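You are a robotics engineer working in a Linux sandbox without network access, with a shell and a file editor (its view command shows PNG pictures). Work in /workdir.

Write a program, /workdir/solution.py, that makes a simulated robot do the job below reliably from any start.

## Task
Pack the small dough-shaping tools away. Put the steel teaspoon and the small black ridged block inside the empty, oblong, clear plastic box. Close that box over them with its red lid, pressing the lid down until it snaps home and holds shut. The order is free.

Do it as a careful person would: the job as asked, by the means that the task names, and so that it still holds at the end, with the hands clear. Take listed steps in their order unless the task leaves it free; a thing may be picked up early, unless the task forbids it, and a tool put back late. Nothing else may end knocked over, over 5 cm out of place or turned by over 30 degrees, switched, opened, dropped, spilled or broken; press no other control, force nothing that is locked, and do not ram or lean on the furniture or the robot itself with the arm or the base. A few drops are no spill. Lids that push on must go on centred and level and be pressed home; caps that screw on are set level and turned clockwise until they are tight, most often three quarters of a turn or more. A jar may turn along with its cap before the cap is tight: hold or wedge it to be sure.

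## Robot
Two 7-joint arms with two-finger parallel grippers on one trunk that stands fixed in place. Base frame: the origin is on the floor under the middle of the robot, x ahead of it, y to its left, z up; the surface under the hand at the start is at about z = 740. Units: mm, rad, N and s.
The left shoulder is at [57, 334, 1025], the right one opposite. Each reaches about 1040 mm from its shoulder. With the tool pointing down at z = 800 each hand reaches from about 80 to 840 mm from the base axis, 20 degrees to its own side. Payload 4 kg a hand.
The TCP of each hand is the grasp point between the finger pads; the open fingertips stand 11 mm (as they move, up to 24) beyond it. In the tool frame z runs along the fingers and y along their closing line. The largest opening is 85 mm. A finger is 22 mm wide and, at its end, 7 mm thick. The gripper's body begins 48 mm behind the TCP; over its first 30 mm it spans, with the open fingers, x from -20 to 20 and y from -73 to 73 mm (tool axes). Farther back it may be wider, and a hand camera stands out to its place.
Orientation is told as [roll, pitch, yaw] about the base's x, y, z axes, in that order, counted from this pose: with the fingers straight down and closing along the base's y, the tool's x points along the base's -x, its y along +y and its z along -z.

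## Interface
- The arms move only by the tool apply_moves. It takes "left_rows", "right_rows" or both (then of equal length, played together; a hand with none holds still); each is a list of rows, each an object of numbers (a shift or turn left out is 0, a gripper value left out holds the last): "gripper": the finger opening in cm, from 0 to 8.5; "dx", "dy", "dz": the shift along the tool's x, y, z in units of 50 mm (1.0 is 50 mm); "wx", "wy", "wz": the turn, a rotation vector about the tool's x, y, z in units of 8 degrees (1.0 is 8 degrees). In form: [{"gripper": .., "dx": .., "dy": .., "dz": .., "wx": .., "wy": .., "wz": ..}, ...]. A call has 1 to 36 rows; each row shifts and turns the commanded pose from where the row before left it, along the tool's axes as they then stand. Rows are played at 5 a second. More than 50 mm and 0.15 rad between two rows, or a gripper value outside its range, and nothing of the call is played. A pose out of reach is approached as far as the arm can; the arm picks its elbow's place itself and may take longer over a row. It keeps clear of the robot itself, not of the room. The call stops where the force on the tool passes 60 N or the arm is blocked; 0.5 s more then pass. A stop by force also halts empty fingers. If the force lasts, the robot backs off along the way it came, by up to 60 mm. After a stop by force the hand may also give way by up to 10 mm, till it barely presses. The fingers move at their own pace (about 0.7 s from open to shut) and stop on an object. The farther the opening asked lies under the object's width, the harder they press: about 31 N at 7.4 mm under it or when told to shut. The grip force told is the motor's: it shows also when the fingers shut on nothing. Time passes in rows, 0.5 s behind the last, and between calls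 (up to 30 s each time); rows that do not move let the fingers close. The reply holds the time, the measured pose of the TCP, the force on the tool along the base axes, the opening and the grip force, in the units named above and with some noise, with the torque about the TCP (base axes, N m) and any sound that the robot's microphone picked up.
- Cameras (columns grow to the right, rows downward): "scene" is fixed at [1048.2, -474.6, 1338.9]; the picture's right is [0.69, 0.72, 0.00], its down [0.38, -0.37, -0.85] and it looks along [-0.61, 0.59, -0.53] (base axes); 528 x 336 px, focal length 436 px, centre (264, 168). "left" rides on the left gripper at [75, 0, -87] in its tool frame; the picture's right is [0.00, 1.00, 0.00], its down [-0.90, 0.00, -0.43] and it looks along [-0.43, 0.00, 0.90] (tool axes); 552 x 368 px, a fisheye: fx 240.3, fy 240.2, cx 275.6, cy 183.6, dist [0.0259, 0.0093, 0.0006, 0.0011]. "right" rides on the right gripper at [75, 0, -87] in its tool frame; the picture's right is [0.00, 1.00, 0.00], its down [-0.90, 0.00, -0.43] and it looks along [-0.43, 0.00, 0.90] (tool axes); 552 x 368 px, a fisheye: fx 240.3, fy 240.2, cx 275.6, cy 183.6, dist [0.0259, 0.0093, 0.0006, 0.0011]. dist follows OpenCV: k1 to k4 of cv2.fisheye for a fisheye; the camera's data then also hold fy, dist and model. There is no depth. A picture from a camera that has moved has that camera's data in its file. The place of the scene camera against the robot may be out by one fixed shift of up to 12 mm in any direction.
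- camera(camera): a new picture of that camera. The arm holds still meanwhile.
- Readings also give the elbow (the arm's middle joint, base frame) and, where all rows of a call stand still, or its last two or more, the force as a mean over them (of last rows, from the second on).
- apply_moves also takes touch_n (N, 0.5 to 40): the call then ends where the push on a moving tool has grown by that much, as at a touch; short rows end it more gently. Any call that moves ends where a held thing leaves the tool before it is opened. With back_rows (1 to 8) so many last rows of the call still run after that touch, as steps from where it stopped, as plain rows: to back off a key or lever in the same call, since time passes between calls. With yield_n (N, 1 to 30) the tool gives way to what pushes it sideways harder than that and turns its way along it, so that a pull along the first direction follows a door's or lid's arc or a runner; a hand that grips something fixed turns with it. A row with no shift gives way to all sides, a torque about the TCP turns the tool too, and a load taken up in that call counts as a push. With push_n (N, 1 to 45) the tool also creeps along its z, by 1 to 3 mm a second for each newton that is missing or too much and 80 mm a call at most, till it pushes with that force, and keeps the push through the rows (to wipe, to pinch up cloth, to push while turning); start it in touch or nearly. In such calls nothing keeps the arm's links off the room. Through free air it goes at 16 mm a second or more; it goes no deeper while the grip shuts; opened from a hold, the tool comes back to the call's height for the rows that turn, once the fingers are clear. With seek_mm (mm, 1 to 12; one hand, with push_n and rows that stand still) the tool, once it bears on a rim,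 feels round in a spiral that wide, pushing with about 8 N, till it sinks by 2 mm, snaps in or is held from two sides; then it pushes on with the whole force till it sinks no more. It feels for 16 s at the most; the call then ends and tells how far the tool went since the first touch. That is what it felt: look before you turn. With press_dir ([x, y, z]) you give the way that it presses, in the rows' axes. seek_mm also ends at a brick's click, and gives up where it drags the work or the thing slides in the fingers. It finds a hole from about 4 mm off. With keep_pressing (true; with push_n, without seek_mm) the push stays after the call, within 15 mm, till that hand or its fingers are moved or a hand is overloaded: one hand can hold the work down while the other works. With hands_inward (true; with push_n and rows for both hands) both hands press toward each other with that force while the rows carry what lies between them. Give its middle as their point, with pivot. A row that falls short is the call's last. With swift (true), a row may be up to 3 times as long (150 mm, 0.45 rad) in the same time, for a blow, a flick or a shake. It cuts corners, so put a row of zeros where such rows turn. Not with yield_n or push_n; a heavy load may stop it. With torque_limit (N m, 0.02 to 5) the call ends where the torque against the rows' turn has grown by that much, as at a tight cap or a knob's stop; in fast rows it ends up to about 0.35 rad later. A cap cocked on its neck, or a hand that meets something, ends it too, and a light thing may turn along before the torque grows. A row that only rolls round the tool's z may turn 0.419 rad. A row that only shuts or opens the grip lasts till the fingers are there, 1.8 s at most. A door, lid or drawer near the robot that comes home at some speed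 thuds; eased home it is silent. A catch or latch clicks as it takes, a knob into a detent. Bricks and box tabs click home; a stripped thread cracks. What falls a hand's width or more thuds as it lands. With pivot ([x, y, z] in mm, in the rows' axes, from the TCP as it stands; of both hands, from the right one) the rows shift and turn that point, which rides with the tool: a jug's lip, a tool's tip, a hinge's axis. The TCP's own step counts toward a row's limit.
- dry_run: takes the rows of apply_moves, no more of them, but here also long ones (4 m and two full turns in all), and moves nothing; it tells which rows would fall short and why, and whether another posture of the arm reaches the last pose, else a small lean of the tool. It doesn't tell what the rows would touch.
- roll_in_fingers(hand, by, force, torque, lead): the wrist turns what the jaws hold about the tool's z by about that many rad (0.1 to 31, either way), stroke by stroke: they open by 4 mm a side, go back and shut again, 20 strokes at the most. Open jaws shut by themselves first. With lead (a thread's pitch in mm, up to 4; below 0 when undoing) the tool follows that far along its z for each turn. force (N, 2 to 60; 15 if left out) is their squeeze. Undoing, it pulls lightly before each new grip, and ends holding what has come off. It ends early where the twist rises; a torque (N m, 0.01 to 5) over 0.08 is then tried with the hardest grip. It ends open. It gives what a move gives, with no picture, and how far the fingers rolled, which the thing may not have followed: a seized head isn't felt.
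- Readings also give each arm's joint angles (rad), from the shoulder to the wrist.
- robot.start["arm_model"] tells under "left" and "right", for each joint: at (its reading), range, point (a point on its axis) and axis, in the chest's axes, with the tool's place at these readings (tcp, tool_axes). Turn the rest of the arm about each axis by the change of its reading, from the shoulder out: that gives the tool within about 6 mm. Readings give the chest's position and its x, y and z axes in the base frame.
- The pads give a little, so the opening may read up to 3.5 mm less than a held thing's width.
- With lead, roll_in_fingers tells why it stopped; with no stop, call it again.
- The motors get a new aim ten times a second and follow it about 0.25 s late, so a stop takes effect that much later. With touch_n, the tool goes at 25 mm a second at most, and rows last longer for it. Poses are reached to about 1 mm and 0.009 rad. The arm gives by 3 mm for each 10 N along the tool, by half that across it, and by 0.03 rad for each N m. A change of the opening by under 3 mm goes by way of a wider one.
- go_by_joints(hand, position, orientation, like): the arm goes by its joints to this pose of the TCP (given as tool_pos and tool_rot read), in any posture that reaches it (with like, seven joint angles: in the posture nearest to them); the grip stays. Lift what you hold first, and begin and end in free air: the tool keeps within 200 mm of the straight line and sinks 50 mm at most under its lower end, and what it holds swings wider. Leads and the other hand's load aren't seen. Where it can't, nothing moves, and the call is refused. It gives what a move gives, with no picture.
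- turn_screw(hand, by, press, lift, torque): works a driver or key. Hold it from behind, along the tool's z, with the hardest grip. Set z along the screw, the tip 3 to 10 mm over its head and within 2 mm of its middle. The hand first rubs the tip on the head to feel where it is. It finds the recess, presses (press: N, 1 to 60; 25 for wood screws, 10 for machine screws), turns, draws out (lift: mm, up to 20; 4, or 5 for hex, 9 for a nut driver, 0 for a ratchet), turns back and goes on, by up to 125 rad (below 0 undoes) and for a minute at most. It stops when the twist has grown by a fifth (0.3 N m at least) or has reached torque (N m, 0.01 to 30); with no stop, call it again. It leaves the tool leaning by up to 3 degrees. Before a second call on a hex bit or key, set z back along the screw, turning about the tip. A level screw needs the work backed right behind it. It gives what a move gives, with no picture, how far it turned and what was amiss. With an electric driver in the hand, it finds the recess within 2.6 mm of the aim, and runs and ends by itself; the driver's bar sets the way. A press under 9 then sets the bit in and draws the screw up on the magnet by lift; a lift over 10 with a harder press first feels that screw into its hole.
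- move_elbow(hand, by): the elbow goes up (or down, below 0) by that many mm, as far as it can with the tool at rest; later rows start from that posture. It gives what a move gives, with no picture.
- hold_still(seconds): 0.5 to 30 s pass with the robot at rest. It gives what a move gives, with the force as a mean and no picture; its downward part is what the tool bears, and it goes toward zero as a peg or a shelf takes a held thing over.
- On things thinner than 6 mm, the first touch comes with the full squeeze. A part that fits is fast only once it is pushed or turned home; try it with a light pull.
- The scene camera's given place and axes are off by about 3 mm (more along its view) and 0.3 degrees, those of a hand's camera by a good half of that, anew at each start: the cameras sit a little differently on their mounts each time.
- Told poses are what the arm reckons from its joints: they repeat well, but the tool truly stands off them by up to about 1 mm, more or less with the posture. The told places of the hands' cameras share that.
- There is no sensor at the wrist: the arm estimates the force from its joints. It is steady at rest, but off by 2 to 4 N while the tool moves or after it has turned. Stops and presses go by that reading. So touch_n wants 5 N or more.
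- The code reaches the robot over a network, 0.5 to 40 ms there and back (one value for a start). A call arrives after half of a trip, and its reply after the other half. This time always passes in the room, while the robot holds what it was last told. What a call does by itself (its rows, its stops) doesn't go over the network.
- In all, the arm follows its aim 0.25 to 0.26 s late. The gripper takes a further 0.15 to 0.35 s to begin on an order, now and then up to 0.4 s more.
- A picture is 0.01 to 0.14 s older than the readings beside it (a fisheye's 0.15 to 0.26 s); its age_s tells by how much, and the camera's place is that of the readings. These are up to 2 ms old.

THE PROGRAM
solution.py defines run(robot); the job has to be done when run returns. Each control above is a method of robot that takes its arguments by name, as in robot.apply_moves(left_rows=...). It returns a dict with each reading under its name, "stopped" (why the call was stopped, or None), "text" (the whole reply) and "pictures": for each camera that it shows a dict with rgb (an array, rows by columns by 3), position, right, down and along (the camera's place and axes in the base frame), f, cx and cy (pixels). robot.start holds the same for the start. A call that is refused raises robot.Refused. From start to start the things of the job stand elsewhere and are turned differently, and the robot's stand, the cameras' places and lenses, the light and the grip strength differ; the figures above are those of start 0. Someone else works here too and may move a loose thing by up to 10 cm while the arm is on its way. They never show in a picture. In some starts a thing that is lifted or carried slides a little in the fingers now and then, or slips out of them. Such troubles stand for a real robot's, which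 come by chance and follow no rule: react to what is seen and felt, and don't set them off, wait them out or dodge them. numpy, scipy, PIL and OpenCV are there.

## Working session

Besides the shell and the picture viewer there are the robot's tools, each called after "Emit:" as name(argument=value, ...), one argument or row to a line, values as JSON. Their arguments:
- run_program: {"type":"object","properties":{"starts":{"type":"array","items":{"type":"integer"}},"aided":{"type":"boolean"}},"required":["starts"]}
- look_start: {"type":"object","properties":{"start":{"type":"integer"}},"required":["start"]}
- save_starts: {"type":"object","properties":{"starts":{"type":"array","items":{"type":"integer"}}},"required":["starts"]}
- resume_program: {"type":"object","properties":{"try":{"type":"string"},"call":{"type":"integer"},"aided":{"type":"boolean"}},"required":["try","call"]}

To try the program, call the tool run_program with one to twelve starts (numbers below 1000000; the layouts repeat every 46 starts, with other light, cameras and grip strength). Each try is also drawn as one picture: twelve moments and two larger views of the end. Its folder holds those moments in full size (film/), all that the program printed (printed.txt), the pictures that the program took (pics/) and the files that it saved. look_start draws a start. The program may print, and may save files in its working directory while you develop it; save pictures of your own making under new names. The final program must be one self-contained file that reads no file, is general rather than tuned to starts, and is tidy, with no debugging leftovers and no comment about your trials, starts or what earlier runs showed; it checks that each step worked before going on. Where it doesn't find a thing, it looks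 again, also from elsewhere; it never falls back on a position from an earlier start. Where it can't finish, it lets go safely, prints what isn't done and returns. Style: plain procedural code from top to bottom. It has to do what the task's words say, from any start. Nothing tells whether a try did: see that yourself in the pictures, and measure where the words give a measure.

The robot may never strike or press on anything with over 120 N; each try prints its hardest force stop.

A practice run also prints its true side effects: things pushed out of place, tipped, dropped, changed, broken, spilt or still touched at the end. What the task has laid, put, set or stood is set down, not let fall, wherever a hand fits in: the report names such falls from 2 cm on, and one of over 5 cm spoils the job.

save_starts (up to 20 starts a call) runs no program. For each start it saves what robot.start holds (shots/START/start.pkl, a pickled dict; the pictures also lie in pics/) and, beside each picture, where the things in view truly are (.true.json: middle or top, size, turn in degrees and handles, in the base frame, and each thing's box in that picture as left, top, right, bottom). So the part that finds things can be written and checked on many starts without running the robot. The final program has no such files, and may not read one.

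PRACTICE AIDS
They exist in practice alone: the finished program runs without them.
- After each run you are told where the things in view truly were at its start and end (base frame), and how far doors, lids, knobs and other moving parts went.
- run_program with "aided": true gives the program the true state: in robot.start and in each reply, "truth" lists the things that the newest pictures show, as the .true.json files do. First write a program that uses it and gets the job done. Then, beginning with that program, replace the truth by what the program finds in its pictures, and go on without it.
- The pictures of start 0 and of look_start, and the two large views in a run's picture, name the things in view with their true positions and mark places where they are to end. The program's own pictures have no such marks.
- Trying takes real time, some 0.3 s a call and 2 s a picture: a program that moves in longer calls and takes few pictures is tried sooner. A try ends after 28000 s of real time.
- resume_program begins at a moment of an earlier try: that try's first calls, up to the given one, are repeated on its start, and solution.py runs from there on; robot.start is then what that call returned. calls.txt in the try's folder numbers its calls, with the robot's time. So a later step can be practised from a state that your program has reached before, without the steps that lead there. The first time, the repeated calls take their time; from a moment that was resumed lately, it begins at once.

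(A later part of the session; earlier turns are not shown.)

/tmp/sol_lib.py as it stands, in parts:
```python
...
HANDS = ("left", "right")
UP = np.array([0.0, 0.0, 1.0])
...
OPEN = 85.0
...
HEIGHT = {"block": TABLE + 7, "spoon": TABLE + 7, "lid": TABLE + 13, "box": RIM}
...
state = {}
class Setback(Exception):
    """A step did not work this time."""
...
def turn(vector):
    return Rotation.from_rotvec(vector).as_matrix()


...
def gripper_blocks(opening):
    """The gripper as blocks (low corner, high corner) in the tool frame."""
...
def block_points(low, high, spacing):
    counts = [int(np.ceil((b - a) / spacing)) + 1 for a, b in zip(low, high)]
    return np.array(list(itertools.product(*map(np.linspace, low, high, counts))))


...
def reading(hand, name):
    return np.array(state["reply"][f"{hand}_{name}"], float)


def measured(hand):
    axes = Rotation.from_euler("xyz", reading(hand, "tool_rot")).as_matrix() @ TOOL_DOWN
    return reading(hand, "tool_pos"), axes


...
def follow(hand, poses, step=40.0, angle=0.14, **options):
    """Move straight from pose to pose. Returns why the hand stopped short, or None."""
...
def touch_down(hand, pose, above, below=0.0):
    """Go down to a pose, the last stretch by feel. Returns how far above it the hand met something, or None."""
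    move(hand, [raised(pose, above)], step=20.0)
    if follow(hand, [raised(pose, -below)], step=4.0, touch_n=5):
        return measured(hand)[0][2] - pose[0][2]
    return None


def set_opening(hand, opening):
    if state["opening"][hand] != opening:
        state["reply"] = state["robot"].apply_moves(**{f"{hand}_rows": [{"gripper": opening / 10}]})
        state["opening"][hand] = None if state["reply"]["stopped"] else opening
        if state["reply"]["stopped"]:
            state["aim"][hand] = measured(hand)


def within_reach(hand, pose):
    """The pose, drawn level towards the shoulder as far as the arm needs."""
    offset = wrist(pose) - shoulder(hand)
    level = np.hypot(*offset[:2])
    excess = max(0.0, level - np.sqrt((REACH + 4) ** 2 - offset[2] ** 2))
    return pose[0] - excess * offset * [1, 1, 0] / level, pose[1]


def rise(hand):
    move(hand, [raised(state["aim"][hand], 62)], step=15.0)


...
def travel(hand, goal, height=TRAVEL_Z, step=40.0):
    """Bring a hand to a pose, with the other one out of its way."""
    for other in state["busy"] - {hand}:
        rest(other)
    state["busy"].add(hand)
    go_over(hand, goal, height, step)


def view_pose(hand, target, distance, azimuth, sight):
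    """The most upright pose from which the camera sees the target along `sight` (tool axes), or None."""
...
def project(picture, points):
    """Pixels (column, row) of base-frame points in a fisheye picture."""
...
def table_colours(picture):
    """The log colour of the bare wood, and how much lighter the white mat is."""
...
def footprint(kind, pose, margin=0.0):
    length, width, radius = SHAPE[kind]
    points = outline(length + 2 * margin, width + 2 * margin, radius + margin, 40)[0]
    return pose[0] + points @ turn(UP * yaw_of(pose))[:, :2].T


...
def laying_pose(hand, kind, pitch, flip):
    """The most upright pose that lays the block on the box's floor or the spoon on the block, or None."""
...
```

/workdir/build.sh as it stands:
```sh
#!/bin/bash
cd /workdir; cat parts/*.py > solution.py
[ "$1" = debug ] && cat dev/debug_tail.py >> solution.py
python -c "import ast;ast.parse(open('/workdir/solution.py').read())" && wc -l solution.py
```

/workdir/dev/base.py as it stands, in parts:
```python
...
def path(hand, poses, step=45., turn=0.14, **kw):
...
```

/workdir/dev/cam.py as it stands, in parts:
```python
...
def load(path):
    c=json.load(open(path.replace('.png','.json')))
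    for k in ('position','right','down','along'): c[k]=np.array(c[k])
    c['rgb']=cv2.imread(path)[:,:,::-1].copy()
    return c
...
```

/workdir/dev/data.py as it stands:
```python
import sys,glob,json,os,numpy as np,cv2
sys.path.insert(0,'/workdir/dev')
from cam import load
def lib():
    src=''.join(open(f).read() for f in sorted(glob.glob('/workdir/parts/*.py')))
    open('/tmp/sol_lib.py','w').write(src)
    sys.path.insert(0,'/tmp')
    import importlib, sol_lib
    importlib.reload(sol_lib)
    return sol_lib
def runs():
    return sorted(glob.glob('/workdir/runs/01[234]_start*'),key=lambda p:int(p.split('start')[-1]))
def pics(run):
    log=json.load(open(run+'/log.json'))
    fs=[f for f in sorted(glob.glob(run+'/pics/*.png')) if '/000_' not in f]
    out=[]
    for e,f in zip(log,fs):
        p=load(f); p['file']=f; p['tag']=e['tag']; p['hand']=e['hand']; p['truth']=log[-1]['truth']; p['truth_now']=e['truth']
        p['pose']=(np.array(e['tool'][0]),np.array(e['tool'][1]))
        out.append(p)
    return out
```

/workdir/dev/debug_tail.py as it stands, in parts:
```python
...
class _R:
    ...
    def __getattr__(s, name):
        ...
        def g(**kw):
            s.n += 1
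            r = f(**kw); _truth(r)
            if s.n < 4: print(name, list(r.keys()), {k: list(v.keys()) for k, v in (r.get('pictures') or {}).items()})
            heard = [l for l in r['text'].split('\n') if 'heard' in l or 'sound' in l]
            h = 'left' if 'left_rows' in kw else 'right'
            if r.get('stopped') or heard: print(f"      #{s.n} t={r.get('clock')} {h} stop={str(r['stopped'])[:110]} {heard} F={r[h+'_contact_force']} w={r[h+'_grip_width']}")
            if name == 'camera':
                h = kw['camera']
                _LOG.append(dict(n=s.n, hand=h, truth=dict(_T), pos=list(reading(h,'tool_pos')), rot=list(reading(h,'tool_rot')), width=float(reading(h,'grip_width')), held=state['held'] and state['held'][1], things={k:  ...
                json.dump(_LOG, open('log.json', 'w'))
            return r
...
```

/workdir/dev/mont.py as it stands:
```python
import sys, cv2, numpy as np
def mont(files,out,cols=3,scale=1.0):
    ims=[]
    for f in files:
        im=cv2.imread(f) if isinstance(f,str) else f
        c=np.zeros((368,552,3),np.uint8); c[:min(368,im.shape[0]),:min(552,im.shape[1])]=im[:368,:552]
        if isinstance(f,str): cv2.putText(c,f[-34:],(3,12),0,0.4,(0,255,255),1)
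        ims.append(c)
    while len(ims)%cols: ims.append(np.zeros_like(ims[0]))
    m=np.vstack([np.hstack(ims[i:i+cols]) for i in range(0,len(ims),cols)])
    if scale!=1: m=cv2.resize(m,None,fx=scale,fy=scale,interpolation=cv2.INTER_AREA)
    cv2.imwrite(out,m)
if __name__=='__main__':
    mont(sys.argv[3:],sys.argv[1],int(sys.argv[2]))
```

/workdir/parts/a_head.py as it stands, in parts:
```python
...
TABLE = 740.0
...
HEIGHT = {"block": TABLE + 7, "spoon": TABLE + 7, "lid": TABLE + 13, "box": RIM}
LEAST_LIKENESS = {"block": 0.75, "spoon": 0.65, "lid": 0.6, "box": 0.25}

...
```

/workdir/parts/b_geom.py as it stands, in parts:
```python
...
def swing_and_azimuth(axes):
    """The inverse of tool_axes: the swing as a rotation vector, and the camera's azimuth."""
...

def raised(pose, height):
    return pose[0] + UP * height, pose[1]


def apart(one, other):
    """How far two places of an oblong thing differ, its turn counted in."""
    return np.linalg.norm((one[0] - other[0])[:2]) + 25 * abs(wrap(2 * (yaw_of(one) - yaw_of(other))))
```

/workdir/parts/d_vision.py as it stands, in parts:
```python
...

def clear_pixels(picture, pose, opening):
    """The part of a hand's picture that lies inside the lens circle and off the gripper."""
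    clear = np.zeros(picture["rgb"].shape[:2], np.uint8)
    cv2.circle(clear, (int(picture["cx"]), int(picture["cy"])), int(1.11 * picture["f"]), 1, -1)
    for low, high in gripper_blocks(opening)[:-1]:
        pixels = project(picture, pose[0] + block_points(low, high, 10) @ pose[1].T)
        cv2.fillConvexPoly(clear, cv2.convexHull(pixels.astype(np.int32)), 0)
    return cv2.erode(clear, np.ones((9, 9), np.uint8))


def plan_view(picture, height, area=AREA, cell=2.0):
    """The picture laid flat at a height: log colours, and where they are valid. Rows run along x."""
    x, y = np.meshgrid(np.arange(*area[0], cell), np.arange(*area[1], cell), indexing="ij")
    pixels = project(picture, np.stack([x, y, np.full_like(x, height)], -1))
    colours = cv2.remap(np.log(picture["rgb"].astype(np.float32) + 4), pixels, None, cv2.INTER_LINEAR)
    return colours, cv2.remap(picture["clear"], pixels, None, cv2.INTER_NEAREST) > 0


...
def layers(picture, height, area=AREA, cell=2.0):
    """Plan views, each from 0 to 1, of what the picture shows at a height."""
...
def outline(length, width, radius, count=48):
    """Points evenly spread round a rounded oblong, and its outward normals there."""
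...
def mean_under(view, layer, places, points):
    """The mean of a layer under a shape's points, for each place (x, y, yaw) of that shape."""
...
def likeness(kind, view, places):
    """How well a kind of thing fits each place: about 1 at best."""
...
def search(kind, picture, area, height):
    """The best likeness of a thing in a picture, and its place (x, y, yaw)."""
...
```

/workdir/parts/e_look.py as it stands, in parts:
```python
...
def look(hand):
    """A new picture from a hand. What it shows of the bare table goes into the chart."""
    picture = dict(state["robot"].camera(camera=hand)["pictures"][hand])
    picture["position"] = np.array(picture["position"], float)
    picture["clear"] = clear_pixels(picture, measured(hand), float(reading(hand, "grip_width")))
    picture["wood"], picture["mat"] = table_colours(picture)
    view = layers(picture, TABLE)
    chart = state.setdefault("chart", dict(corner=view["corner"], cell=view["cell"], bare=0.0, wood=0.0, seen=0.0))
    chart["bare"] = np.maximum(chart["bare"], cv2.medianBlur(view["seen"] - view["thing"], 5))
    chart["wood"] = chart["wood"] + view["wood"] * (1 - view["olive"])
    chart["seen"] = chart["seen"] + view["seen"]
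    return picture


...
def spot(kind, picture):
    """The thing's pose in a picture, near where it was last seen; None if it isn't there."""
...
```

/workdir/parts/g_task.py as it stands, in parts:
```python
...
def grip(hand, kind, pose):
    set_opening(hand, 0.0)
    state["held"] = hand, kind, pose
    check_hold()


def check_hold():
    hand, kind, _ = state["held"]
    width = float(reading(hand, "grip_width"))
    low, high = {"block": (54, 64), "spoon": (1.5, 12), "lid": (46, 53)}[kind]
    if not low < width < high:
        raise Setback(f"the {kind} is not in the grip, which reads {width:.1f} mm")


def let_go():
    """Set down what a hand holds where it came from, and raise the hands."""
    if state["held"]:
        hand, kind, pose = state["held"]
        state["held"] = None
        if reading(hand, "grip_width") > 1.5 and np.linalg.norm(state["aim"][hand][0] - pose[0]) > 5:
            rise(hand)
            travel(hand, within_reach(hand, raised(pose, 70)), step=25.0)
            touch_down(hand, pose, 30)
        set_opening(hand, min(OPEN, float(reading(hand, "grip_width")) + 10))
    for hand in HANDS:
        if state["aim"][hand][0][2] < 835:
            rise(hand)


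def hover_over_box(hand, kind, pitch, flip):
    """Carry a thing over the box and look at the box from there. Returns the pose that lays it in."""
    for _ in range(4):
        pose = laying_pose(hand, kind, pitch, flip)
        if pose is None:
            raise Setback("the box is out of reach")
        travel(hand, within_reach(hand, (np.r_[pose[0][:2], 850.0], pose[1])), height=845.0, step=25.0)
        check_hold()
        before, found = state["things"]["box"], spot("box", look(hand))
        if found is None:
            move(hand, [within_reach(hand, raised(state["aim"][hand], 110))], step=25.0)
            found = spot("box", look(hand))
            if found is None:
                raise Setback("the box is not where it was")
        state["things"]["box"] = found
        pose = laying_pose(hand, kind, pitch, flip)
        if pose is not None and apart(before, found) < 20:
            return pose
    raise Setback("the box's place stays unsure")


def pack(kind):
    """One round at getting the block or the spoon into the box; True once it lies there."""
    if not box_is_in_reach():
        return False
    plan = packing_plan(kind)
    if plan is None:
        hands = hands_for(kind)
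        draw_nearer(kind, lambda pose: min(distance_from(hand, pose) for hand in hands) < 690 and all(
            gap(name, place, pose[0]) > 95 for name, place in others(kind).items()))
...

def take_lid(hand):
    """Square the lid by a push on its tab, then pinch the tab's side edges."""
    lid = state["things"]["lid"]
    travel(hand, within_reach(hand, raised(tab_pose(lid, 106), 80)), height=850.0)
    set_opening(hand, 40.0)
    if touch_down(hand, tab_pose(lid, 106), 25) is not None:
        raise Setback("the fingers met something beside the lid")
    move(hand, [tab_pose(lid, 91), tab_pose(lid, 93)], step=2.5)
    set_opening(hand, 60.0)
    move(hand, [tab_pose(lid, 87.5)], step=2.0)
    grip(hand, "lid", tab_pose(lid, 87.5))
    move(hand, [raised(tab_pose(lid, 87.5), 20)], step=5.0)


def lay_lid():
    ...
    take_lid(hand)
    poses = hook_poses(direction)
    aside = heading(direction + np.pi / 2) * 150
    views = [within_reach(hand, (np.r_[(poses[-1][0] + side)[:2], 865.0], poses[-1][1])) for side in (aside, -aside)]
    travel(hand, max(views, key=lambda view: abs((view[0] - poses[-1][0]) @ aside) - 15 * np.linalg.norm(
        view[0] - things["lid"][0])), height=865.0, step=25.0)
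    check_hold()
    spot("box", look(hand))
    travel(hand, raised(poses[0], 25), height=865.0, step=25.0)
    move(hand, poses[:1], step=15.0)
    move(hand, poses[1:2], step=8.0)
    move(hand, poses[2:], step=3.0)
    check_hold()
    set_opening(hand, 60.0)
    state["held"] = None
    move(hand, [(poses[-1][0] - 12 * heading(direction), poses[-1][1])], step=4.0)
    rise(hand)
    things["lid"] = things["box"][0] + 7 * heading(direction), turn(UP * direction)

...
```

View /workdir/runs/017_start0/film.png

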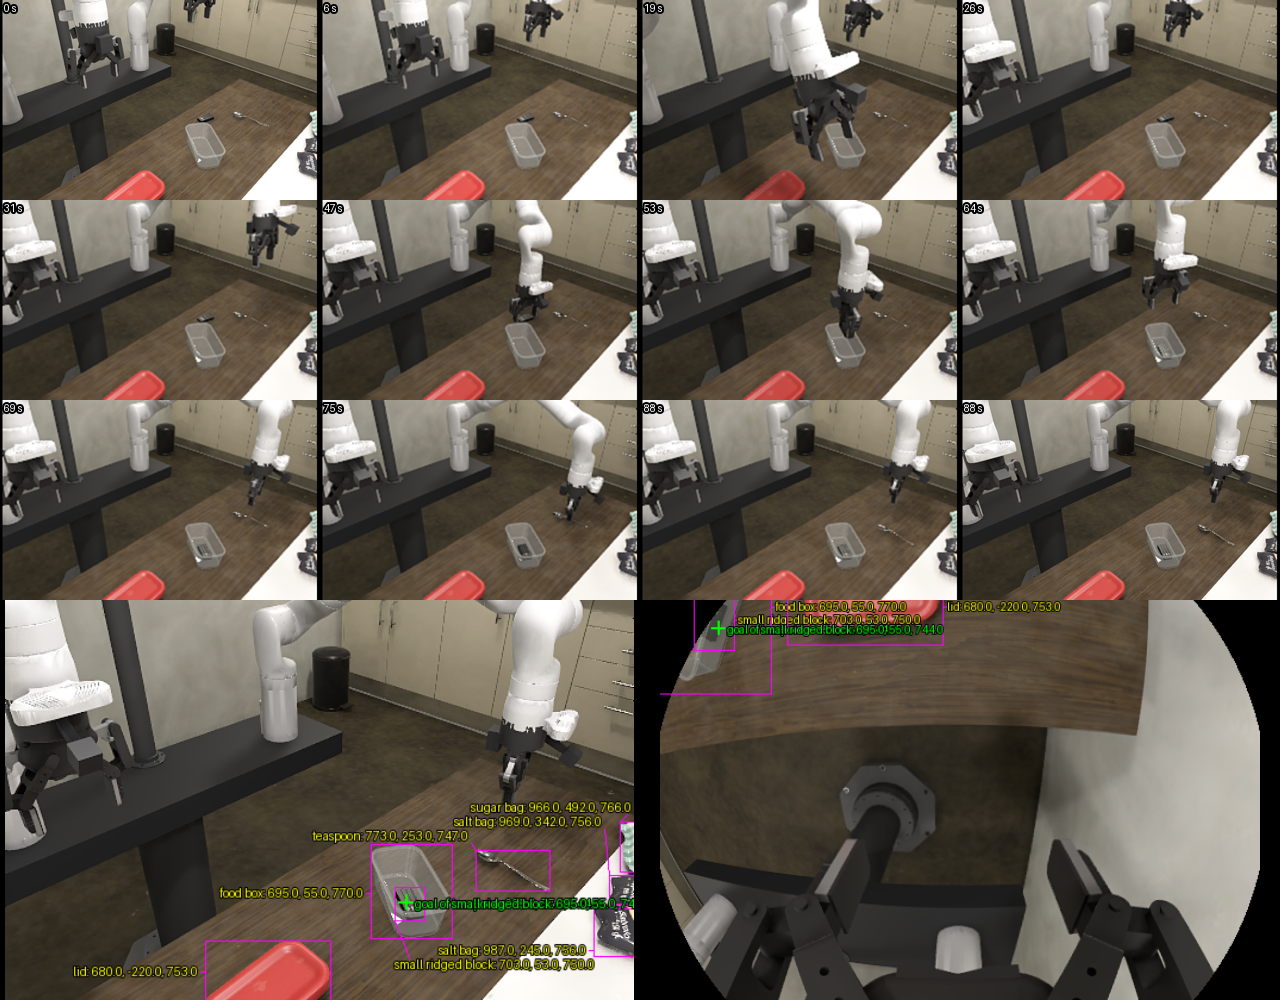

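```bash
cd /workdir && R=runs/017_start0/pics; python dev/mont.py /tmp/m.png 2 $R/032_left.png $R/041_left.png $R/043_left.png $R/053_left.png
```

```text
(no output)
```

View /tmp/m.png

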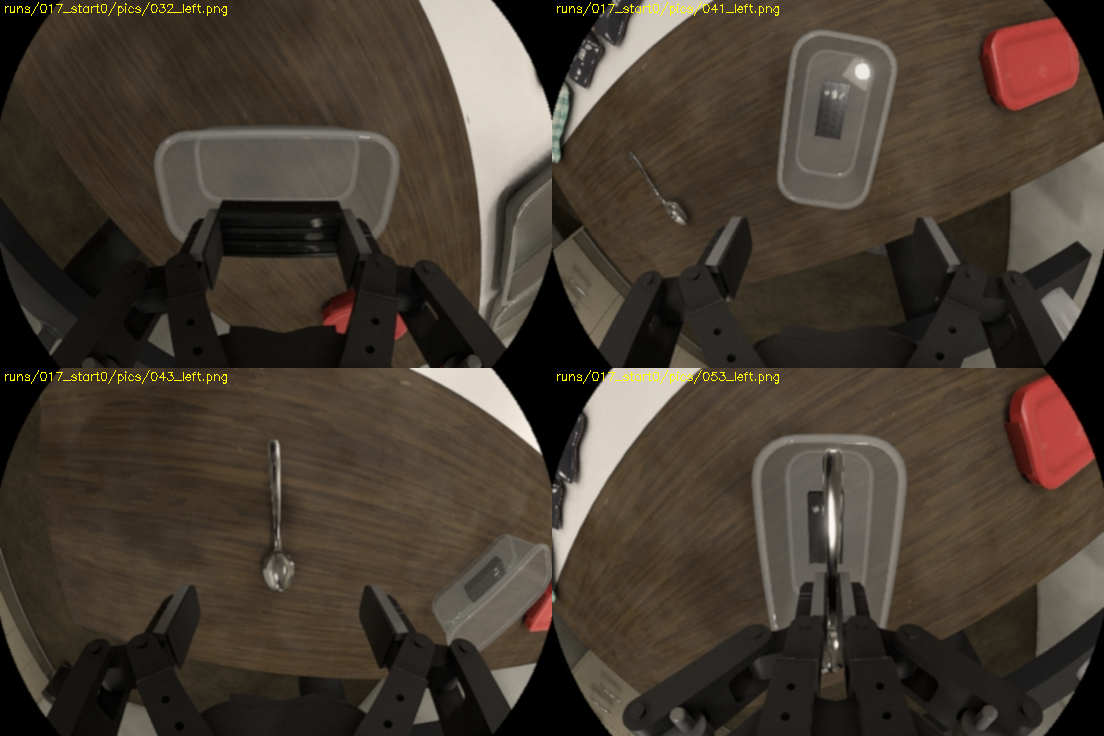

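```bash
cd /workdir && python - <<'E'
def sub(p,a,b):
    s=open(p).read(); assert a in s,(p,a); open(p,'w').write(s.replace(a,b))
sub('parts/e_look.py','''    picture["wood"], picture["mat"] = table_colours(picture)
''','''    picture["wood"], picture["mat"] = table_colours(picture)
    picture["whole"] = picture["clear"].copy()
    if state["held"]:
        kind, place = state["held"]["kind"], compose(measured(hand), state["held"]["in hand"])
        edge = footprint(kind, (np.zeros(3), np.eye(3)), 6.0)
        pixels = project(picture, place[0] + np.r_[edge + 9 * UP, edge - 9 * UP] @ place[1].T)
        cv2.fillConvexPoly(picture["clear"], cv2.convexHull(pixels.astype(np.int32)), 0)
''')
sub('parts/b_geom.py','''def raised(''','''def compose(pose, inner):
    return pose[0] + pose[1] @ inner[0], pose[1] @ inner[1]


def inverse(pose):
    return -pose[1].T @ pose[0], pose[1].T


def raised(''')
sub('parts/g_task.py','''    state["held"] = hand, kind, pose
''','''    state["held"] = {"hand": hand, "kind": kind, "from": pose, "in hand": compose(inverse(pose), state["things"][kind])}
''')
sub('parts/g_task.py','''    hand, kind, _ = state["held"]
''','''    hand, kind = state["held"]["hand"], state["held"]["kind"]
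''')
s=open('parts/g_task.py').read()
a=s.index('def let_go'); b=s.index('def pack(')
s=s[:a]+'''def let_go():
    """Set down what a hand holds where it came from, and raise the hands."""
    held = state["held"]
    if held:
        hand = held["hand"]
        try:
            if reading(hand, "grip_width") > 1.5 and np.linalg.norm(state["aim"][hand][0] - held["from"][0]) > 5:
                rise(hand)
                travel(hand, within_reach(hand, raised(held["from"], 70)), step=25.0)
                touch_down(hand, held["from"], 30)
        except Setback as setback:
            print(f"While setting the {held['kind']} down: {setback}")
        place = compose(measured(hand), held["in hand"])[0]
        state["things"][held["kind"]] = np.r_[place[:2], HEIGHT[held["kind"]]], state["things"][held["kind"]][1]
        state["held"] = None
        set_opening(hand, min(OPEN, float(reading(hand, "grip_width")) + 10))
    for hand in HANDS:
        if state["aim"][hand][0][2] < 835:
            follow(hand, [raised(state["aim"][hand], 62)], step=15.0)


def hover_over_box(hand, kind, pitch, flip):
    """Carry a thing to the box and look at the box again. Returns the pose that lays the thing in."""
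    for distance in (175, 240, 175, 240):
        pose = laying_pose(hand, kind, pitch, flip)
        view = pose and view_pose(hand, state["things"]["box"][0], distance, swing_and_azimuth(pose[1])[1], (-0.2, 0, 1))
        if view is None:
            raise Setback("the box is out of reach")
        travel(hand, view, height=845.0, step=25.0)
        check_hold()
        before, found = state["things"]["box"], spot("box", look(hand))
        if found is not None:
            state["things"]["box"] = found
            pose = laying_pose(hand, kind, pitch, flip)
            if pose is not None and apart(before, found) < 10:
                travel(hand, within_reach(hand, (np.r_[pose[0][:2], 845.0], pose[1])), height=845.0, step=25.0)
                return pose
    raise Setback("the box is not where it was")


'''+s[b:]
s=s.replace('''    take_lid(hand)
''','''    take_lid(hand)
    look(hand)
''').replace('''    travel(hand, raised(poses[0], 25), height=865.0, step=25.0)
''','''    travel(hand, raised(poses[0], 25), height=865.0, step=25.0)
    look(hand)
''')
open('parts/g_task.py','w').write(s)
sub('dev/debug_tail.py',"state['held'] and state['held'][1]","state['held'] and [state['held']['kind'], state['held']['in hand'][0].tolist(), state['held']['in hand'][1].tolist()]")
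sub('dev/debug_tail.py',"""            if s.n < 4: print(name, list(r.keys()), {k: list(v.keys()) for k, v in (r.get('pictures') or {}).items()})
""","")
E
./build.sh debug
```

```text
1041 solution.py
```

Emit:
run_program(
  starts=[0,1],
  aided=true,
)

```text
start 0: the program ran to its end; ended at 251 s after 166 calls; force stops 0; side effects: none; picture: runs/018_start0/film.png
truly, at the start (base frame, mm): teaspoon middle [714.0, 323.0, 747.0], turned -166.0 degrees; food box top [695.0, 55.0, 744.0], turned 147.0 degrees; small ridged block middle [591.0, 205.0, 746.0], turned 74.0 degrees; food box middle [695.0, 55.0, 770.0], turned 147.0 degrees; lid middle [680.0, -220.0, 753.0], turned -90.0 degrees
truly, at the end (base frame, mm): teaspoon middle [766.0, 357.0, 747.0], turned 169.0 degrees; food box top [695.0, 55.0, 744.0], turned 147.0 degrees; small ridged block middle [699.0, 56.0, 750.0], turned 147.0 degrees; food box middle [695.0, 55.0, 770.0], turned 147.0 degrees; lid middle [680.0, -220.0, 753.0], turned -90.0 degrees
not where it was
  #93 touch_down None z 765.2 w 6.5
  #95 plan spoon ('left', 0.17, 1, 1)
  #98 spot spoon at [711.3 316.7 747. ] yaw -171 err [-3.7 -1.3] -1.3 truez 747.0 tilt 5
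  #102 touch_down None z 765.9 w 36.5
  #103 grip left spoon 6.5
  #106 spot box None (true [695.0, 55.0, 770.0])
  #108 spot box None (true [695.0, 55.0, 770.0])
  #110 spot box None (true [695.0, 55.0, 770.0])
  #112 spot box None (true [695.0, 55.0, 770.0])
While putting the spoon in the box: the box is not where it was
  #116 touch_down None z 766.6 w 6.5
  #118 plan spoon ('left', 0.17, 1, 1)
  #121 spot spoon at [713.1 313.2 747. ] yaw -173 err [-1.9 -1.8] -0.4 truez 747.0 tilt 13
  #125 touch_down None z 765.5 w 36.5
  #126 grip left spoon 6.5
  #129 spot box None (true [695.0, 55.0, 770.0])
  #131 spot box None (true [695.0, 55.0, 770.0])
  #133 spot box None (true [695.0, 55.0, 770.0])
  #135 spot box None (true [695.0, 55.0, 770.0])
While putting the spoon in the box: the box is not where it was
      #138 t=215.0 left stop=stopped in row 1 (left hand): the held thing left the tool; the commanded pose is now the measured one [] F=[-0.4, 1.7, -2.2] w=0.0
While setting the spoon down: the left hand stopped short: stopped in row 1 (left hand): the held thing left the tool; the commanded pose is now the measured one
  #139 plan spoon ('left', 0.17, 1, 1)
  #142 spot spoon at [763.3 316.3 747. ] yaw -152 err [-0.7 -1.7] 1.2 truez 747.0 tilt 13
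  #142 plan spoon ('left', 0.17, 1, 1)
  #144 spot spoon at [763.7 317.3 747. ] yaw -152 err [-0.3 -0.7] 1.4 truez 747.0 tilt 13
  #148 touch_down None z 767.7 w 36.5
  #149 grip left spoon 6.5
  #152 spot box None (true [695.0, 55.0, 770.0])
  #154 spot box None (true [695.0, 55.0, 770.0])
  #156 spot box None (true [695.0, 55.0, 770.0])
  #158 spot box None (true [695.0, 55.0, 770.0])
While putting the spoon in the box: the box is not where it was
      #160 t=243.4 left stop=None ['heard: thud'] F=[0.2, -0.2, 0.3] w=0.0
      #161 t=244.2 left stop=stopped in row 2 (left hand): the held thing left the tool; the commanded pose is now the measured one [] F=[-1.2, 0.4, 2.3] w=0.0
While setting the spoon down: the left hand stopped short: stopped in row 2 (left hand): the held thing left the tool; the commanded pose is now the measured one
  #162 plan spoon ('left', 0.17, 1, 1)
  #165 spot spoon at [764.6 357.7 747. ] yaw 169 err [-1.4  0.7] -0.2 truez 747.0 tilt 0
Not done: putting the spoon in the box
END clock 251.3 calls 166 cpu 37

start 1: the program ran to its end; ended at 318 s after 220 calls; force stops 0; side effects: none; picture: runs/018_start1/film.png
truly, at the start (base frame, mm): teaspoon middle [728.0, 209.0, 747.0], turned 90.0 degrees; food box top [623.0, 20.0, 744.0], turned -101.0 degrees; small ridged block middle [630.0, 249.0, 746.0], turned -102.0 degrees; food box middle [623.0, 20.0, 770.0], turned -101.0 degrees; lid middle [730.0, -220.0, 753.0], turned -90.0 degrees
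truly, at the end (base frame, mm): teaspoon middle [741.0, 211.0, 747.0], turned 104.0 degrees; food box top [623.0, 20.0, 744.0], turned -101.0 degrees; small ridged block middle [624.0, 20.0, 750.0], turned -102.0 degrees; food box middle [623.0, 20.0, 770.0], turned -101.0 degrees; lid middle [730.0, -220.0, 753.0], turned -90.0 degrees
plan spoon ('left', 0.0, 1, 1)
  #107 spot spoon at [734.9 212.1 747. ] yaw 93 err [0.9 3.1] -1.0 truez 747.0 tilt 18
  #111 touch_down None z 763.7 w 36.0
  #112 grip left spoon 6.3
  #115 spot box None (true [623.0, 20.0, 770.0])
  #117 spot box None (true [623.0, 20.0, 770.0])
  #119 spot box None (true [623.0, 20.0, 770.0])
  #121 spot box None (true [623.0, 20.0, 770.0])
While putting the spoon in the box: the box is not where it was
  #125 touch_down None z 764.5 w 6.3
  #127 plan spoon ('left', 0.0, 1, 1)
  #130 spot spoon at [736.6 214.1 747. ] yaw 95 err [0.6 5.1] 0.1 truez 747.0 tilt 18
  #134 touch_down None z 763.3 w 36.4
  #135 grip left spoon 6.3
  #138 spot box None (true [623.0, 20.0, 770.0])
  #140 spot box None (true [623.0, 20.0, 770.0])
  #142 spot box None (true [623.0, 20.0, 770.0])
  #144 spot box None (true [623.0, 20.0, 770.0])
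While putting the spoon in the box: the box is not where it was
  #148 touch_down None z 763.5 w 6.3
  #150 plan spoon ('left', 0.0, 1, 1)
  #153 spot spoon at [738.2 213.8 747. ] yaw 97 err [1.2 3.8] -0.9 truez 747.0 tilt 18
  #157 touch_down None z 763.2 w 36.0
  #158 grip left spoon 6.3
  #161 spot box None (true [623.0, 20.0, 770.0])
  #163 spot box None (true [623.0, 20.0, 770.0])
  #165 spot box None (true [623.0, 20.0, 770.0])
  #167 spot box None (true [623.0, 20.0, 770.0])
While putting the spoon in the box: the box is not where it was
  #171 touch_down None z 763.6 w 6.3
  #173 plan spoon ('left', 0.0, 1, 1)
  #176 spot spoon at [739.  216.5 747. ] yaw 99 err [1.  6.5] -0.7 truez 747.0 tilt 18
  #180 touch_down None z 763.3 w 36.0
  #181 grip left spoon 5.9
  #184 spot box None (true [623.0, 20.0, 770.0])
  #186 spot box None (true [623.0, 20.0, 770.0])
  #188 spot box None (true [623.0, 20.0, 770.0])
  #190 spot box None (true [623.0, 20.0, 770.0])
While putting the spoon in the box: the box is not where it was
  #194 touch_down None z 763.4 w 5.9
  #196 plan spoon ('left', 0.0, 1, 1)
  #199 spot spoon at [740.4 215.9 747. ] yaw 101 err [0.4 5.9] -0.7 truez 747.0 tilt 18
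  #203 touch_down None z 762.7 w 36.0
  #204 grip left spoon 5.9
  #207 spot box None (true [623.0, 20.0, 770.0])
  #209 spot box None (true [623.0, 20.0, 770.0])
  #211 spot box None (true [623.0, 20.0, 770.0])
  #213 spot box None (true [623.0, 20.0, 770.0])
While putting the spoon in the box: the box is not where it was
  #217 touch_down None z 763.1 w 5.9
Not done: putting the spoon in the box
END clock 317.8 calls 220 cpu 27
```

```bash
cd /workdir && head -30 runs/018_start0/printed.txt; R=runs/018_start0/pics; ls $R/*.png | head -30 | tr '\n' ' '; F=($(ls $R/*.png | grep -v /000_)); python dev/mont.py /tmp/m.png 2 ${F[7]} ${F[10]} ${F[11]} ${F[15]}
```

```text
  #14 survey box at [697.5  56.1 801. ] yaw 147 err [2.5 1.1] 0.3 truez 770.0 tilt 0
  #14 survey lid at [ 681.4 -217.5  753. ] yaw -90 err [1.4 2.5] -0.2 truez 753.0 tilt 3
  #14 survey spoon at [713.4 321.5 747. ] yaw -168 err [-0.6 -1.5] -2.0 truez 747.0 tilt 0
  #14 survey block at [592.8 201.2 747. ] yaw 71 err [ 1.8 -3.8] -3.3 truez 746.0 tilt 0
  #14 edge 502.0
  #14 plan block ('left', 0.0, 1, 1)
  #16 spot block at [589.9 202.7 747. ] yaw 79 err [-1.1 -2.3] 5.2 truez 746.0 tilt 0
  #20 touch_down None z 759.7 w 80.4
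  #21 grip left block 61.2
  #24 spot box at [698.2  55.9 801. ] yaw 147 err [3.2 0.9] 0.3 truez 770.0 tilt 0
      #27 t=60.2 left stop=stopped in row 17 (left hand): the force on the tool changed by as much as was asked; the commanded pose now l [] F=[1.3, 1.1, 2.4] w=60.0
  #27 touch_down 0.1807727854402401 z 764.7 w 60.0
  #32 spot box at [695.8  53.6 801. ] yaw 147 err [ 0.8 -1.4] 0.4 truez 770.0 tilt 0
  #32 plan spoon ('left', 0.0, 1, 1)
  #34 spot spoon at [713.1 321.5 747. ] yaw -167 err [-0.9 -1.5] -1.0 truez 747.0 tilt 0
  #38 touch_down None z 764.8 w 35.9
  #39 grip left spoon 6.5
  #42 spot box at [727.9  32.2 801. ] yaw 147 err [ 32.9 -22.8] 0.3 truez 770.0 tilt 0
  #44 spot box None (true [695.0, 55.0, 770.0])
  #46 spot box None (true [695.0, 55.0, 770.0])
  #48 spot box at [901.8 166.4 801. ] yaw 90 err [206.8 111.4] -56.8 truez 770.0 tilt 0
While putting the spoon in the box: the box is not where it was
  #52 touch_down None z 765.1 w 6.5
  #57 spot box None (true [695.0, 55.0, 770.0])
  #59 spot box None (true [695.0, 55.0, 770.0])
  #73 survey box at [697.1  56.5 801. ] yaw 147 err [2.1 1.5] 0.4 truez 770.0 tilt 0
  #73 edge 504.0
  #73 plan spoon ('left', 0.0, 1, 1)
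  #75 spot spoon at [712.4 318.7 747. ] yaw -169 err [-2.6 -1.3] -1.0 truez 747.0 tilt 0
  #79 touch_down None z 764.3 w 36.5
runs/018_start0/pics/000_left.png runs/018_start0/pics/000_right.png runs/018_start0/pics/000_scene.png runs/018_start0/pics/005_right.png runs/018_start0/pics/007_right.png runs/018_start0/pics/010_right.png runs/018_start0/pics/014_left.png runs/018_start0/pics/017_left.png runs/018_start0/pics/019_left.png runs/018_start0/pics/022_left.png runs/018_start0/pics/032_left.png runs/018_start0/pics/042_left.png runs/018_start0/pics/044_left.png runs/018_start0/pics/054_left.png runs/018_start0/pics/057_left.png runs/018_start0/pics/059_left.png runs/018_start0/pics/061_left.png runs/018_start0/pics/073_left.png runs/018_start0/pics/075_left.png runs/018_start0/pics/079_right.png runs/018_start0/pics/081_right.png runs/018_start0/pics/084_right.png runs/018_start0/pics/088_left.png runs/018_start0/pics/090_left.png runs/018_start0/pics/092_left.png runs/018_start0/pics/095_left.png runs/018_start0/pics/104_left.png runs/018_start0/pics/106_left.png runs/018_start0/pics/109_left.png runs/018_start0/pics/111_left.png 
```

View /tmp/m.png

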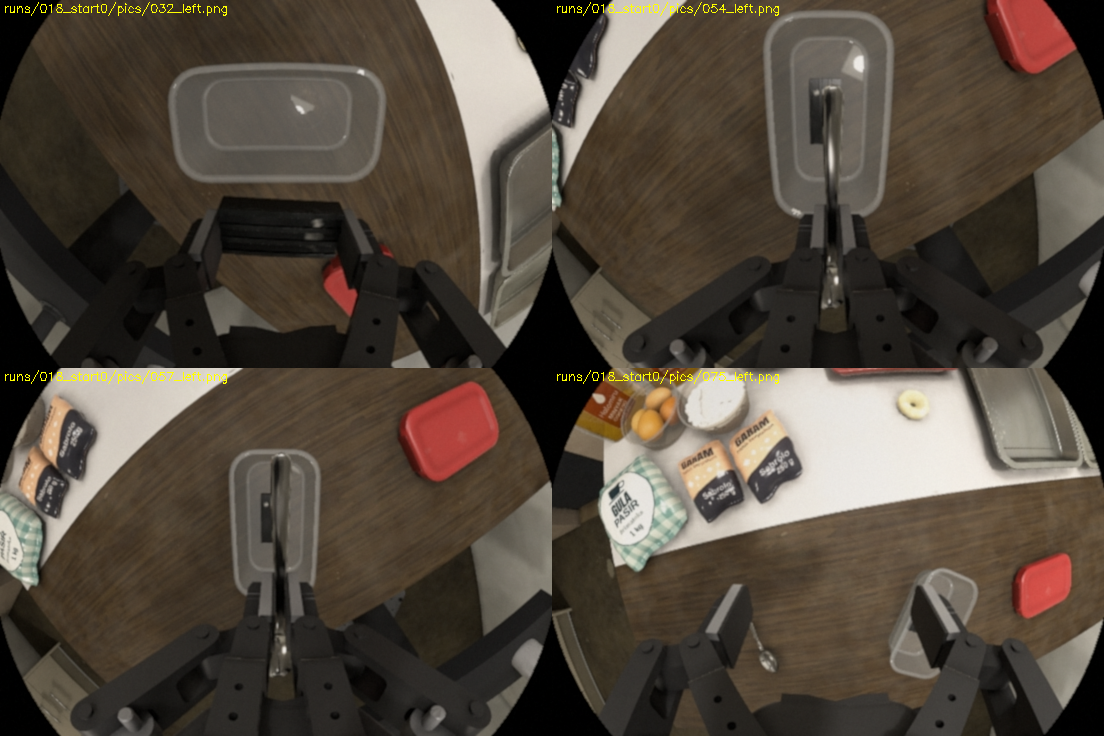

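```bash
cd /workdir && cat dev/cam.py dev/t_search.py | head -70; python - <<'E'
import sys; sys.path.insert(0,'dev')
from data import *
for r in runs()[:2]:
    print(r,[(p['tag'],p['hand'][0]) for p in pics(r)])
E
```

```text
import numpy as np, cv2, json
def load(path):
    c=json.load(open(path.replace('.png','.json')))
    for k in ('position','right','down','along'): c[k]=np.array(c[k])
    c['rgb']=cv2.imread(path)[:,:,::-1].copy()
    return c
def project(c,P):
    d=np.asarray(P,float)-c['position']
    x,y,z=d@c['right'],d@c['down'],d@c['along']
    if c.get('model')=='fisheye':
        r=np.hypot(x,y)+1e-9; t=np.arctan2(r,z); k=c['dist']
        s=t*(1+k[0]*t**2+k[1]*t**4+k[2]*t**6+k[3]*t**8)/r
        return np.stack([c['cx']+c['f']*x*s,c['cy']+c['fy']*y*s],-1)
    return np.stack([c['cx']+c['f']*x/z,c['cy']+c['f']*y/z],-1)
def rays(c,uv):
    uv=np.asarray(uv,float)
    x=(uv[...,0]-c['cx'])/c['f']; y=(uv[...,1]-c['cy'])/c.get('fy',c['f'])
    if c.get('model')=='fisheye':
        r=np.hypot(x,y)+1e-9; t=r.copy(); k=c['dist']
        for _ in range(12): t=r/(1+k[0]*t**2+k[1]*t**4+k[2]*t**6+k[3]*t**8)
        x,y,z=x/r*np.sin(t),y/r*np.sin(t),np.cos(t)
    else: z=np.ones_like(x)
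    return x[...,None]*c['right']+y[...,None]*c['down']+z[...,None]*c['along']
def hit(c,uv,val,ax=2):
    d=rays(c,uv); return c['position']+d*((val-c['position'][ax])/d[...,ax])[...,None]
import sys,time; sys.path.insert(0,'/workdir/dev')
from data import *
from multiprocessing import Pool
import pickle
cv2.setNumThreads(1)
L=lib()
N={'block':'small ridged block','spoon':'teaspoon','lid':'lid','box':'food box'}
kinds=sys.argv[1:] or list(N)
def job(r):
    out=[]
    for i,p in enumerate(pics(r)):
        p['clear']=L.clear_pixels(p,p['pose'],85); p['wood'],p['mat']=L.table_colours(p)
        for k in kinds:
            t0=time.time()
            pl,sc=L.search(k,p)
            t=p['truth_now'].get(N[k],p['truth'][N[k]])
            if pl is None: e=np.array([999,999,0.])
            else:
                a=np.degrees(pl[2])-t['yaw']; m=360 if k=='spoon' else 180
                e=np.r_[pl[:2]-t['centre'][:2],(a+m/2)%m-m/2]
            out.append(dict(run=int(r.split('start')[-1]),i=i,kind=k,close=p['tag']==N[k],survey=p['tag']=='survey',e=e,sc=sc,t=time.time()-t0,file=p['file'],pl=pl))
    return out
if __name__=='__main__':
    with Pool(os.cpu_count()) as P: R=sum(P.map(job,runs()),[])
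    pickle.dump(R,open('/tmp/R.pkl','wb'))
    np.set_printoptions(precision=2,suppress=True,linewidth=200)
    for k in kinds:
        Q=[r for r in R if r['kind']==k]
        ok=lambda r:np.hypot(*r['e'][:2])<15 and abs(r['e'][2])<15
        print(k,'time',np.mean([r['t'] for r in Q]))
        print('  false top',sorted([(round(r['sc'],2),r['run'],r['i'],int(np.hypot(*r['e'][:2]))) for r in Q if not ok(r)])[::-1][:10])
        print('  survey best',sorted([(round(max([r['sc'] for r in Q if r['run']==s and r['survey'] and ok(r)]+[0]),2),s) for s in {r['run'] for r in Q}])[:8])
        C=[r for r in Q if r['close']]
        print('  close low',sorted([(round(r['sc'],2),r['run'],r['i'],ok(r)) for r in C])[:6])
        E=np.array([r['e'] for r in C if ok(r)]); print('  close err rms',np.sqrt((E**2).mean(0)),'max',abs(E).max(0))
/workdir/runs/013_start0 [('survey', 'r'), ('survey', 'r'), ('survey', 'r'), ('survey', 'l'), ('survey', 'l'), ('survey', 'l'), ('teaspoon', 'l'), ('teaspoon', 'l'), ('small ridged block', 'l'), ('small ridged block', 'l'), ('food box', 'l'), ('food box', 'l'), ('lid', 'r'), ('lid', 'r')]
/workdir/runs/013_start1 [('survey', 'r'), ('survey', 'r'), ('survey', 'r'), ('survey', 'l'), ('survey', 'l'), ('survey', 'l'), ('teaspoon', 'l'), ('teaspoon', 'l'), ('small ridged block', 'l'), ('small ridged block', 'l'), ('food box', 'l'), ('food box', 'l'), ('lid', 'r'), ('lid', 'r')]
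```

```bash
cd /workdir && python - <<'E'
def sub(p,a,b):
    s=open(p).read(); assert a in s,(p,a); open(p,'w').write(s.replace(a,b))
s=open('parts/d_vision.py').read()
a=s.index('def clear_pixels'); b=s.index('def plan_view')
s=s[:a]+'''def cover(picture, blocks, pose):
    """Strike out the pixels on which blocks, given in the frame of a pose, fall."""
    for low, high in blocks:
        pixels = project(picture, pose[0] + block_points(low, high, 10) @ pose[1].T)
        hull = cv2.convexHull(pixels.astype(np.int32))
        cv2.fillConvexPoly(picture["clear"], hull, 0)
        cv2.polylines(picture["clear"], [hull], True, 0, 8)


def prepare(picture, pose, opening):
    """Add to a hand's picture its table colours and its clear part: in the lens circle, off the gripper."""
    picture = dict(picture, position=np.array(picture["position"], float),
                   clear=np.zeros(picture["rgb"].shape[:2], np.uint8))
    cv2.circle(picture["clear"], (int(picture["cx"]), int(picture["cy"])), int(1.09 * picture["f"]), 1, -1)
    cover(picture, gripper_blocks(opening)[:-1], pose)
    picture["wood"], picture["mat"] = table_colours(picture)
    return picture


'''+s[b:]
open('parts/d_vision.py','w').write(s)
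s=open('parts/e_look.py').read()
a=s.index('    picture = dict(state["robot"]'); b=s.index('    view = layers(picture, TABLE)')
s=s[:a]+'''    picture = prepare(state["robot"].camera(camera=hand)["pictures"][hand], measured(hand),
                      float(reading(hand, "grip_width")))
    if state["held"]:
        cover(picture, BULK[state["held"]["kind"]], compose(measured(hand), state["held"]["in hand"]))
'''+s[b:]
open('parts/e_look.py','w').write(s)
sub('parts/a_head.py','''LEAST_LIKENESS''','''BULK = {"block": [((-31, -15, -7), (31, 15, 7))], "lid": [((-108, -50, -9), (86, 50, 9))],
        "spoon": [((-72, -4, -5), (24, 4, 7)), ((22, -15, -7), (72, 15, 5))]}
LEAST_LIKENESS''')
E
cat > dev/evalset.py <<'E'
import sys; sys.path.insert(0,'/workdir/dev')
from data import *
from scipy.spatial.transform import Rotation
N={'block':'small ridged block','spoon':'teaspoon','lid':'lid','box':'food box'}
def load_run(L,run):
    log=json.load(open(run+'/log.json'))
    fs=[f for f in sorted(glob.glob(run+'/pics/*.png'),key=lambda f:int(os.path.basename(f).split('_')[0])) if '/000_' not in f]
    for e,f in zip(log,fs):
        if 'tool' in e: pose=(np.array(e['tool'][0]),np.array(e['tool'][1])); w=85; held=None
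        else: pose=(np.array(e['pos']),Rotation.from_euler('xyz',e['rot']).as_matrix()@L.TOOL_DOWN); w=e['width']; held=e['held']
        if isinstance(held,str): continue
        p=L.prepare(load(f),pose,w); p['whole']=p['clear'].copy()
        if held: L.cover(p,L.BULK[held[0]],L.compose(pose,(np.array(held[1]),np.array(held[2]))))
        T=dict(log[-1]['truth']) if 'tool' in e else {}
        T.update(e['truth'])
        p.update(file=f,pose=pose,held=held,truth={k:T[n] for k,n in N.items() if n in T},tag=e.get('tag'),n=e.get('n'),hand=e['hand'],things=e.get('things'),run=os.path.basename(run))
        yield p
def all_runs(pat='0*'):
    return [r for r in sorted(glob.glob(f'/workdir/runs/{pat}_start*')) if os.path.exists(r+'/log.json') and int(os.path.basename(r)[:3])>=12 and os.path.basename(r)[:3] not in ('015','016','017')]
E
cat > dev/t_box.py <<'E'
import sys,time; sys.path.insert(0,'/workdir/dev')
from evalset import *
from multiprocessing import Pool
import pickle
cv2.setNumThreads(1)
L=lib()
def job(r):
    out=[]
    for p in load_run(L,r):
        t=p['truth'].get('box')
        if t is None: continue
        if 'lid' in p['truth'] and p['truth']['lid']['centre'][2]>785 and not (p['held'] and p['held'][0]=='lid'): continue
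        v=L.layers(p,L.RIM)
        true=np.r_[t['centre'][:2],np.radians(t['yaw'])]
        seen=L.mean_under(v,'seen',[true],L.outline(158,86,20)[0])[0]
        sc,pl=L.search('box',p,L.AREA,L.RIM)
        e=np.array([999,999,0.]) if pl is None else np.r_[pl[:2]-true[:2],(np.degrees(pl[2])-t['yaw']+90)%180-90]
        steps=np.array(list(L.itertools.product(range(-4,5,2),repeat=3)))*[1,1,0.01]
        out.append(dict(run=p['run'],file=p['file'],seen=seen,sc=sc,e=e,true=L.likeness('box',v,true+steps).max(),held=p['held'] and p['held'][0],d=np.linalg.norm(p['position']-np.r_[true[:2],801]),tag=p['tag']))
    return out
if __name__=='__main__':
    with Pool(2) as P: R=sum(P.map(job,all_runs(*sys.argv[1:]),1),[])
    pickle.dump(R,open('/tmp/R.pkl','wb'))
    ok=lambda r:np.hypot(*r['e'][:2])<9 and abs(r['e'][2])<6
    f=lambda r:f"{r['file'][14:]} sc {r['sc']:.2f} true {r['true']:.2f} seen {r['seen']:.2f} d {r['d']:.0f} e {np.round(r['e'])} {r['held']}"
    print(len(R),'false top'); [print('  ',f(r)) for r in sorted((r for r in R if not ok(r)),key=lambda r:-r['sc'])[:12]]
    print('close low'); [print('  ',f(r)) for r in sorted((r for r in R if r['d']<260 and r['seen']>0.6),key=lambda r:r['true'])[:10]]
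    print('survey best',sorted([(round(max([r['sc'] for r in R if r['run']==s and r['tag']=='survey' and ok(r)]+[0]),2),s[9:]) for s in {r['run'] for r in R if r['tag']}])[:8])
E
time python dev/t_box.py
```

```text
375 false top
   014_start29/pics/016_left.png sc 0.68 true 0.37 seen 1.00 d 469 e [ 5.  8. -0.] None
   014_start25/pics/007_right.png sc 0.64 true 0.33 seen 1.00 d 380 e [9. 4. 3.] None
   014_start22/pics/005_right.png sc 0.64 true 0.68 seen 1.00 d 467 e [ 228. -587.   33.] None
   014_start23/pics/005_right.png sc 0.62 true 0.52 seen 0.73 d 569 e [ 270. -702.   36.] None
   013_start15/pics/016_left.png sc 0.62 true 0.65 seen 0.36 d 356 e [15. -8. -1.] None
   013_start8/pics/005_right.png sc 0.61 true 0.64 seen 0.97 d 556 e [ 335. -491.  -42.] None
   018_start0/pics/104_left.png sc 0.60 true 0.81 seen 0.85 d 173 e [ 31. -20.   1.] spoon
   014_start24/pics/005_right.png sc 0.60 true 0.62 seen 1.00 d 402 e [ 170. -328.    2.] None
   018_start1/pics/007_right.png sc 0.57 true 0.85 seen 0.55 d 386 e [ 333. -453.   11.] None
   018_start0/pics/054_left.png sc 0.56 true 0.80 seen 0.87 d 174 e [ 24. -17.  -0.] spoon
   013_start2/pics/027_right.png sc 0.56 true 0.00 seen 0.00 d 342 e [ 344. -236.  -15.] None
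   012_start13/pics/005_right.png sc 0.56 true 0.72 seen 1.00 d 338 e [ 205. -410.   32.] None
close low
   014_start25/pics/031_left.png sc 0.29 true 0.32 seen 1.00 d 210 e [ 42. -61.  10.] None
   012_start4/pics/034_left.png sc 0.47 true 0.43 seen 1.00 d 212 e [-1. -2.  0.] None
   014_start24/pics/031_left.png sc 0.47 true 0.45 seen 1.00 d 210 e [-0.  5. -0.] None
   014_start24/pics/034_left.png sc 0.49 true 0.45 seen 1.00 d 209 e [-1.  8. -0.] None
   014_start24/pics/028_left.png sc 0.63 true 0.50 seen 0.76 d 177 e [-3.  7. -2.] None
   013_start1/pics/034_left.png sc 0.54 true 0.50 seen 1.00 d 211 e [ 2.  5. -0.] None
   018_start1/pics/032_left.png sc 0.49 true 0.50 seen 1.00 d 176 e [ 1. -3. -0.] block
   014_start25/pics/034_left.png sc 0.55 true 0.53 seen 1.00 d 210 e [1. 6. 4.] None
   018_start1/pics/037_left.png sc 0.51 true 0.53 seen 1.00 d 176 e [ 1. -3. -0.] block
   018_start1/pics/034_left.png sc 0.44 true 0.54 seen 1.00 d 240 e [ 5. 28.  0.] block
survey best [(0.61, '2'), (0.64, '25'), (0.69, '24'), (0.7, '8'), (0.71, '12'), (0.72, '4'), (0.73, '19'), (0.75, '13')]
real	2m49.036s
user	5m24.258s
sys	0m4.875s
```

```bash
cd /workdir && cat > dev/show_box.py <<'E'
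import sys,pickle; sys.path.insert(0,'/workdir/dev')
from evalset import *
L=lib()
R={r['file'][14:]:r for r in pickle.load(open('/tmp/R.pkl','rb'))}
ims=[]
for name in sys.argv[1:]:
    r=R[name]
    p=[p for p in load_run(L,'/workdir/runs/'+r['run']) if p['file']==r['file']][0]
    t=p['truth']['box']; im=p['rgb'][:,:,::-1].copy()
    for c,col in ((np.r_[t['centre'][:2],t['yaw']],(0,255,0)),(np.r_[t['centre'][:2],t['yaw']]+r['e'],(0,0,255))):
        for q in L.project(p,L.footprint('box',(np.r_[c[:2],801],L.turn(L.UP*np.radians(c[2]))))): cv2.circle(im,tuple(int(v) for v in q),1,col,-1)
    cv2.putText(im,name,(5,15),0,0.45,(0,255,255)); ims.append(im)
while len(ims)%2: ims.append(ims[0]*0)
cv2.imwrite('/tmp/m.png',np.vstack([np.hstack(ims[i:i+2]) for i in range(0,len(ims),2)]))
E
python dev/show_box.py 014_start22/pics/005_right.png 013_start2/pics/027_right.png 014_start25/pics/031_left.png 014_start24/pics/034_left.png 018_start1/pics/034_left.png 014_start29/pics/016_left.png
```

```text
(no output)
```

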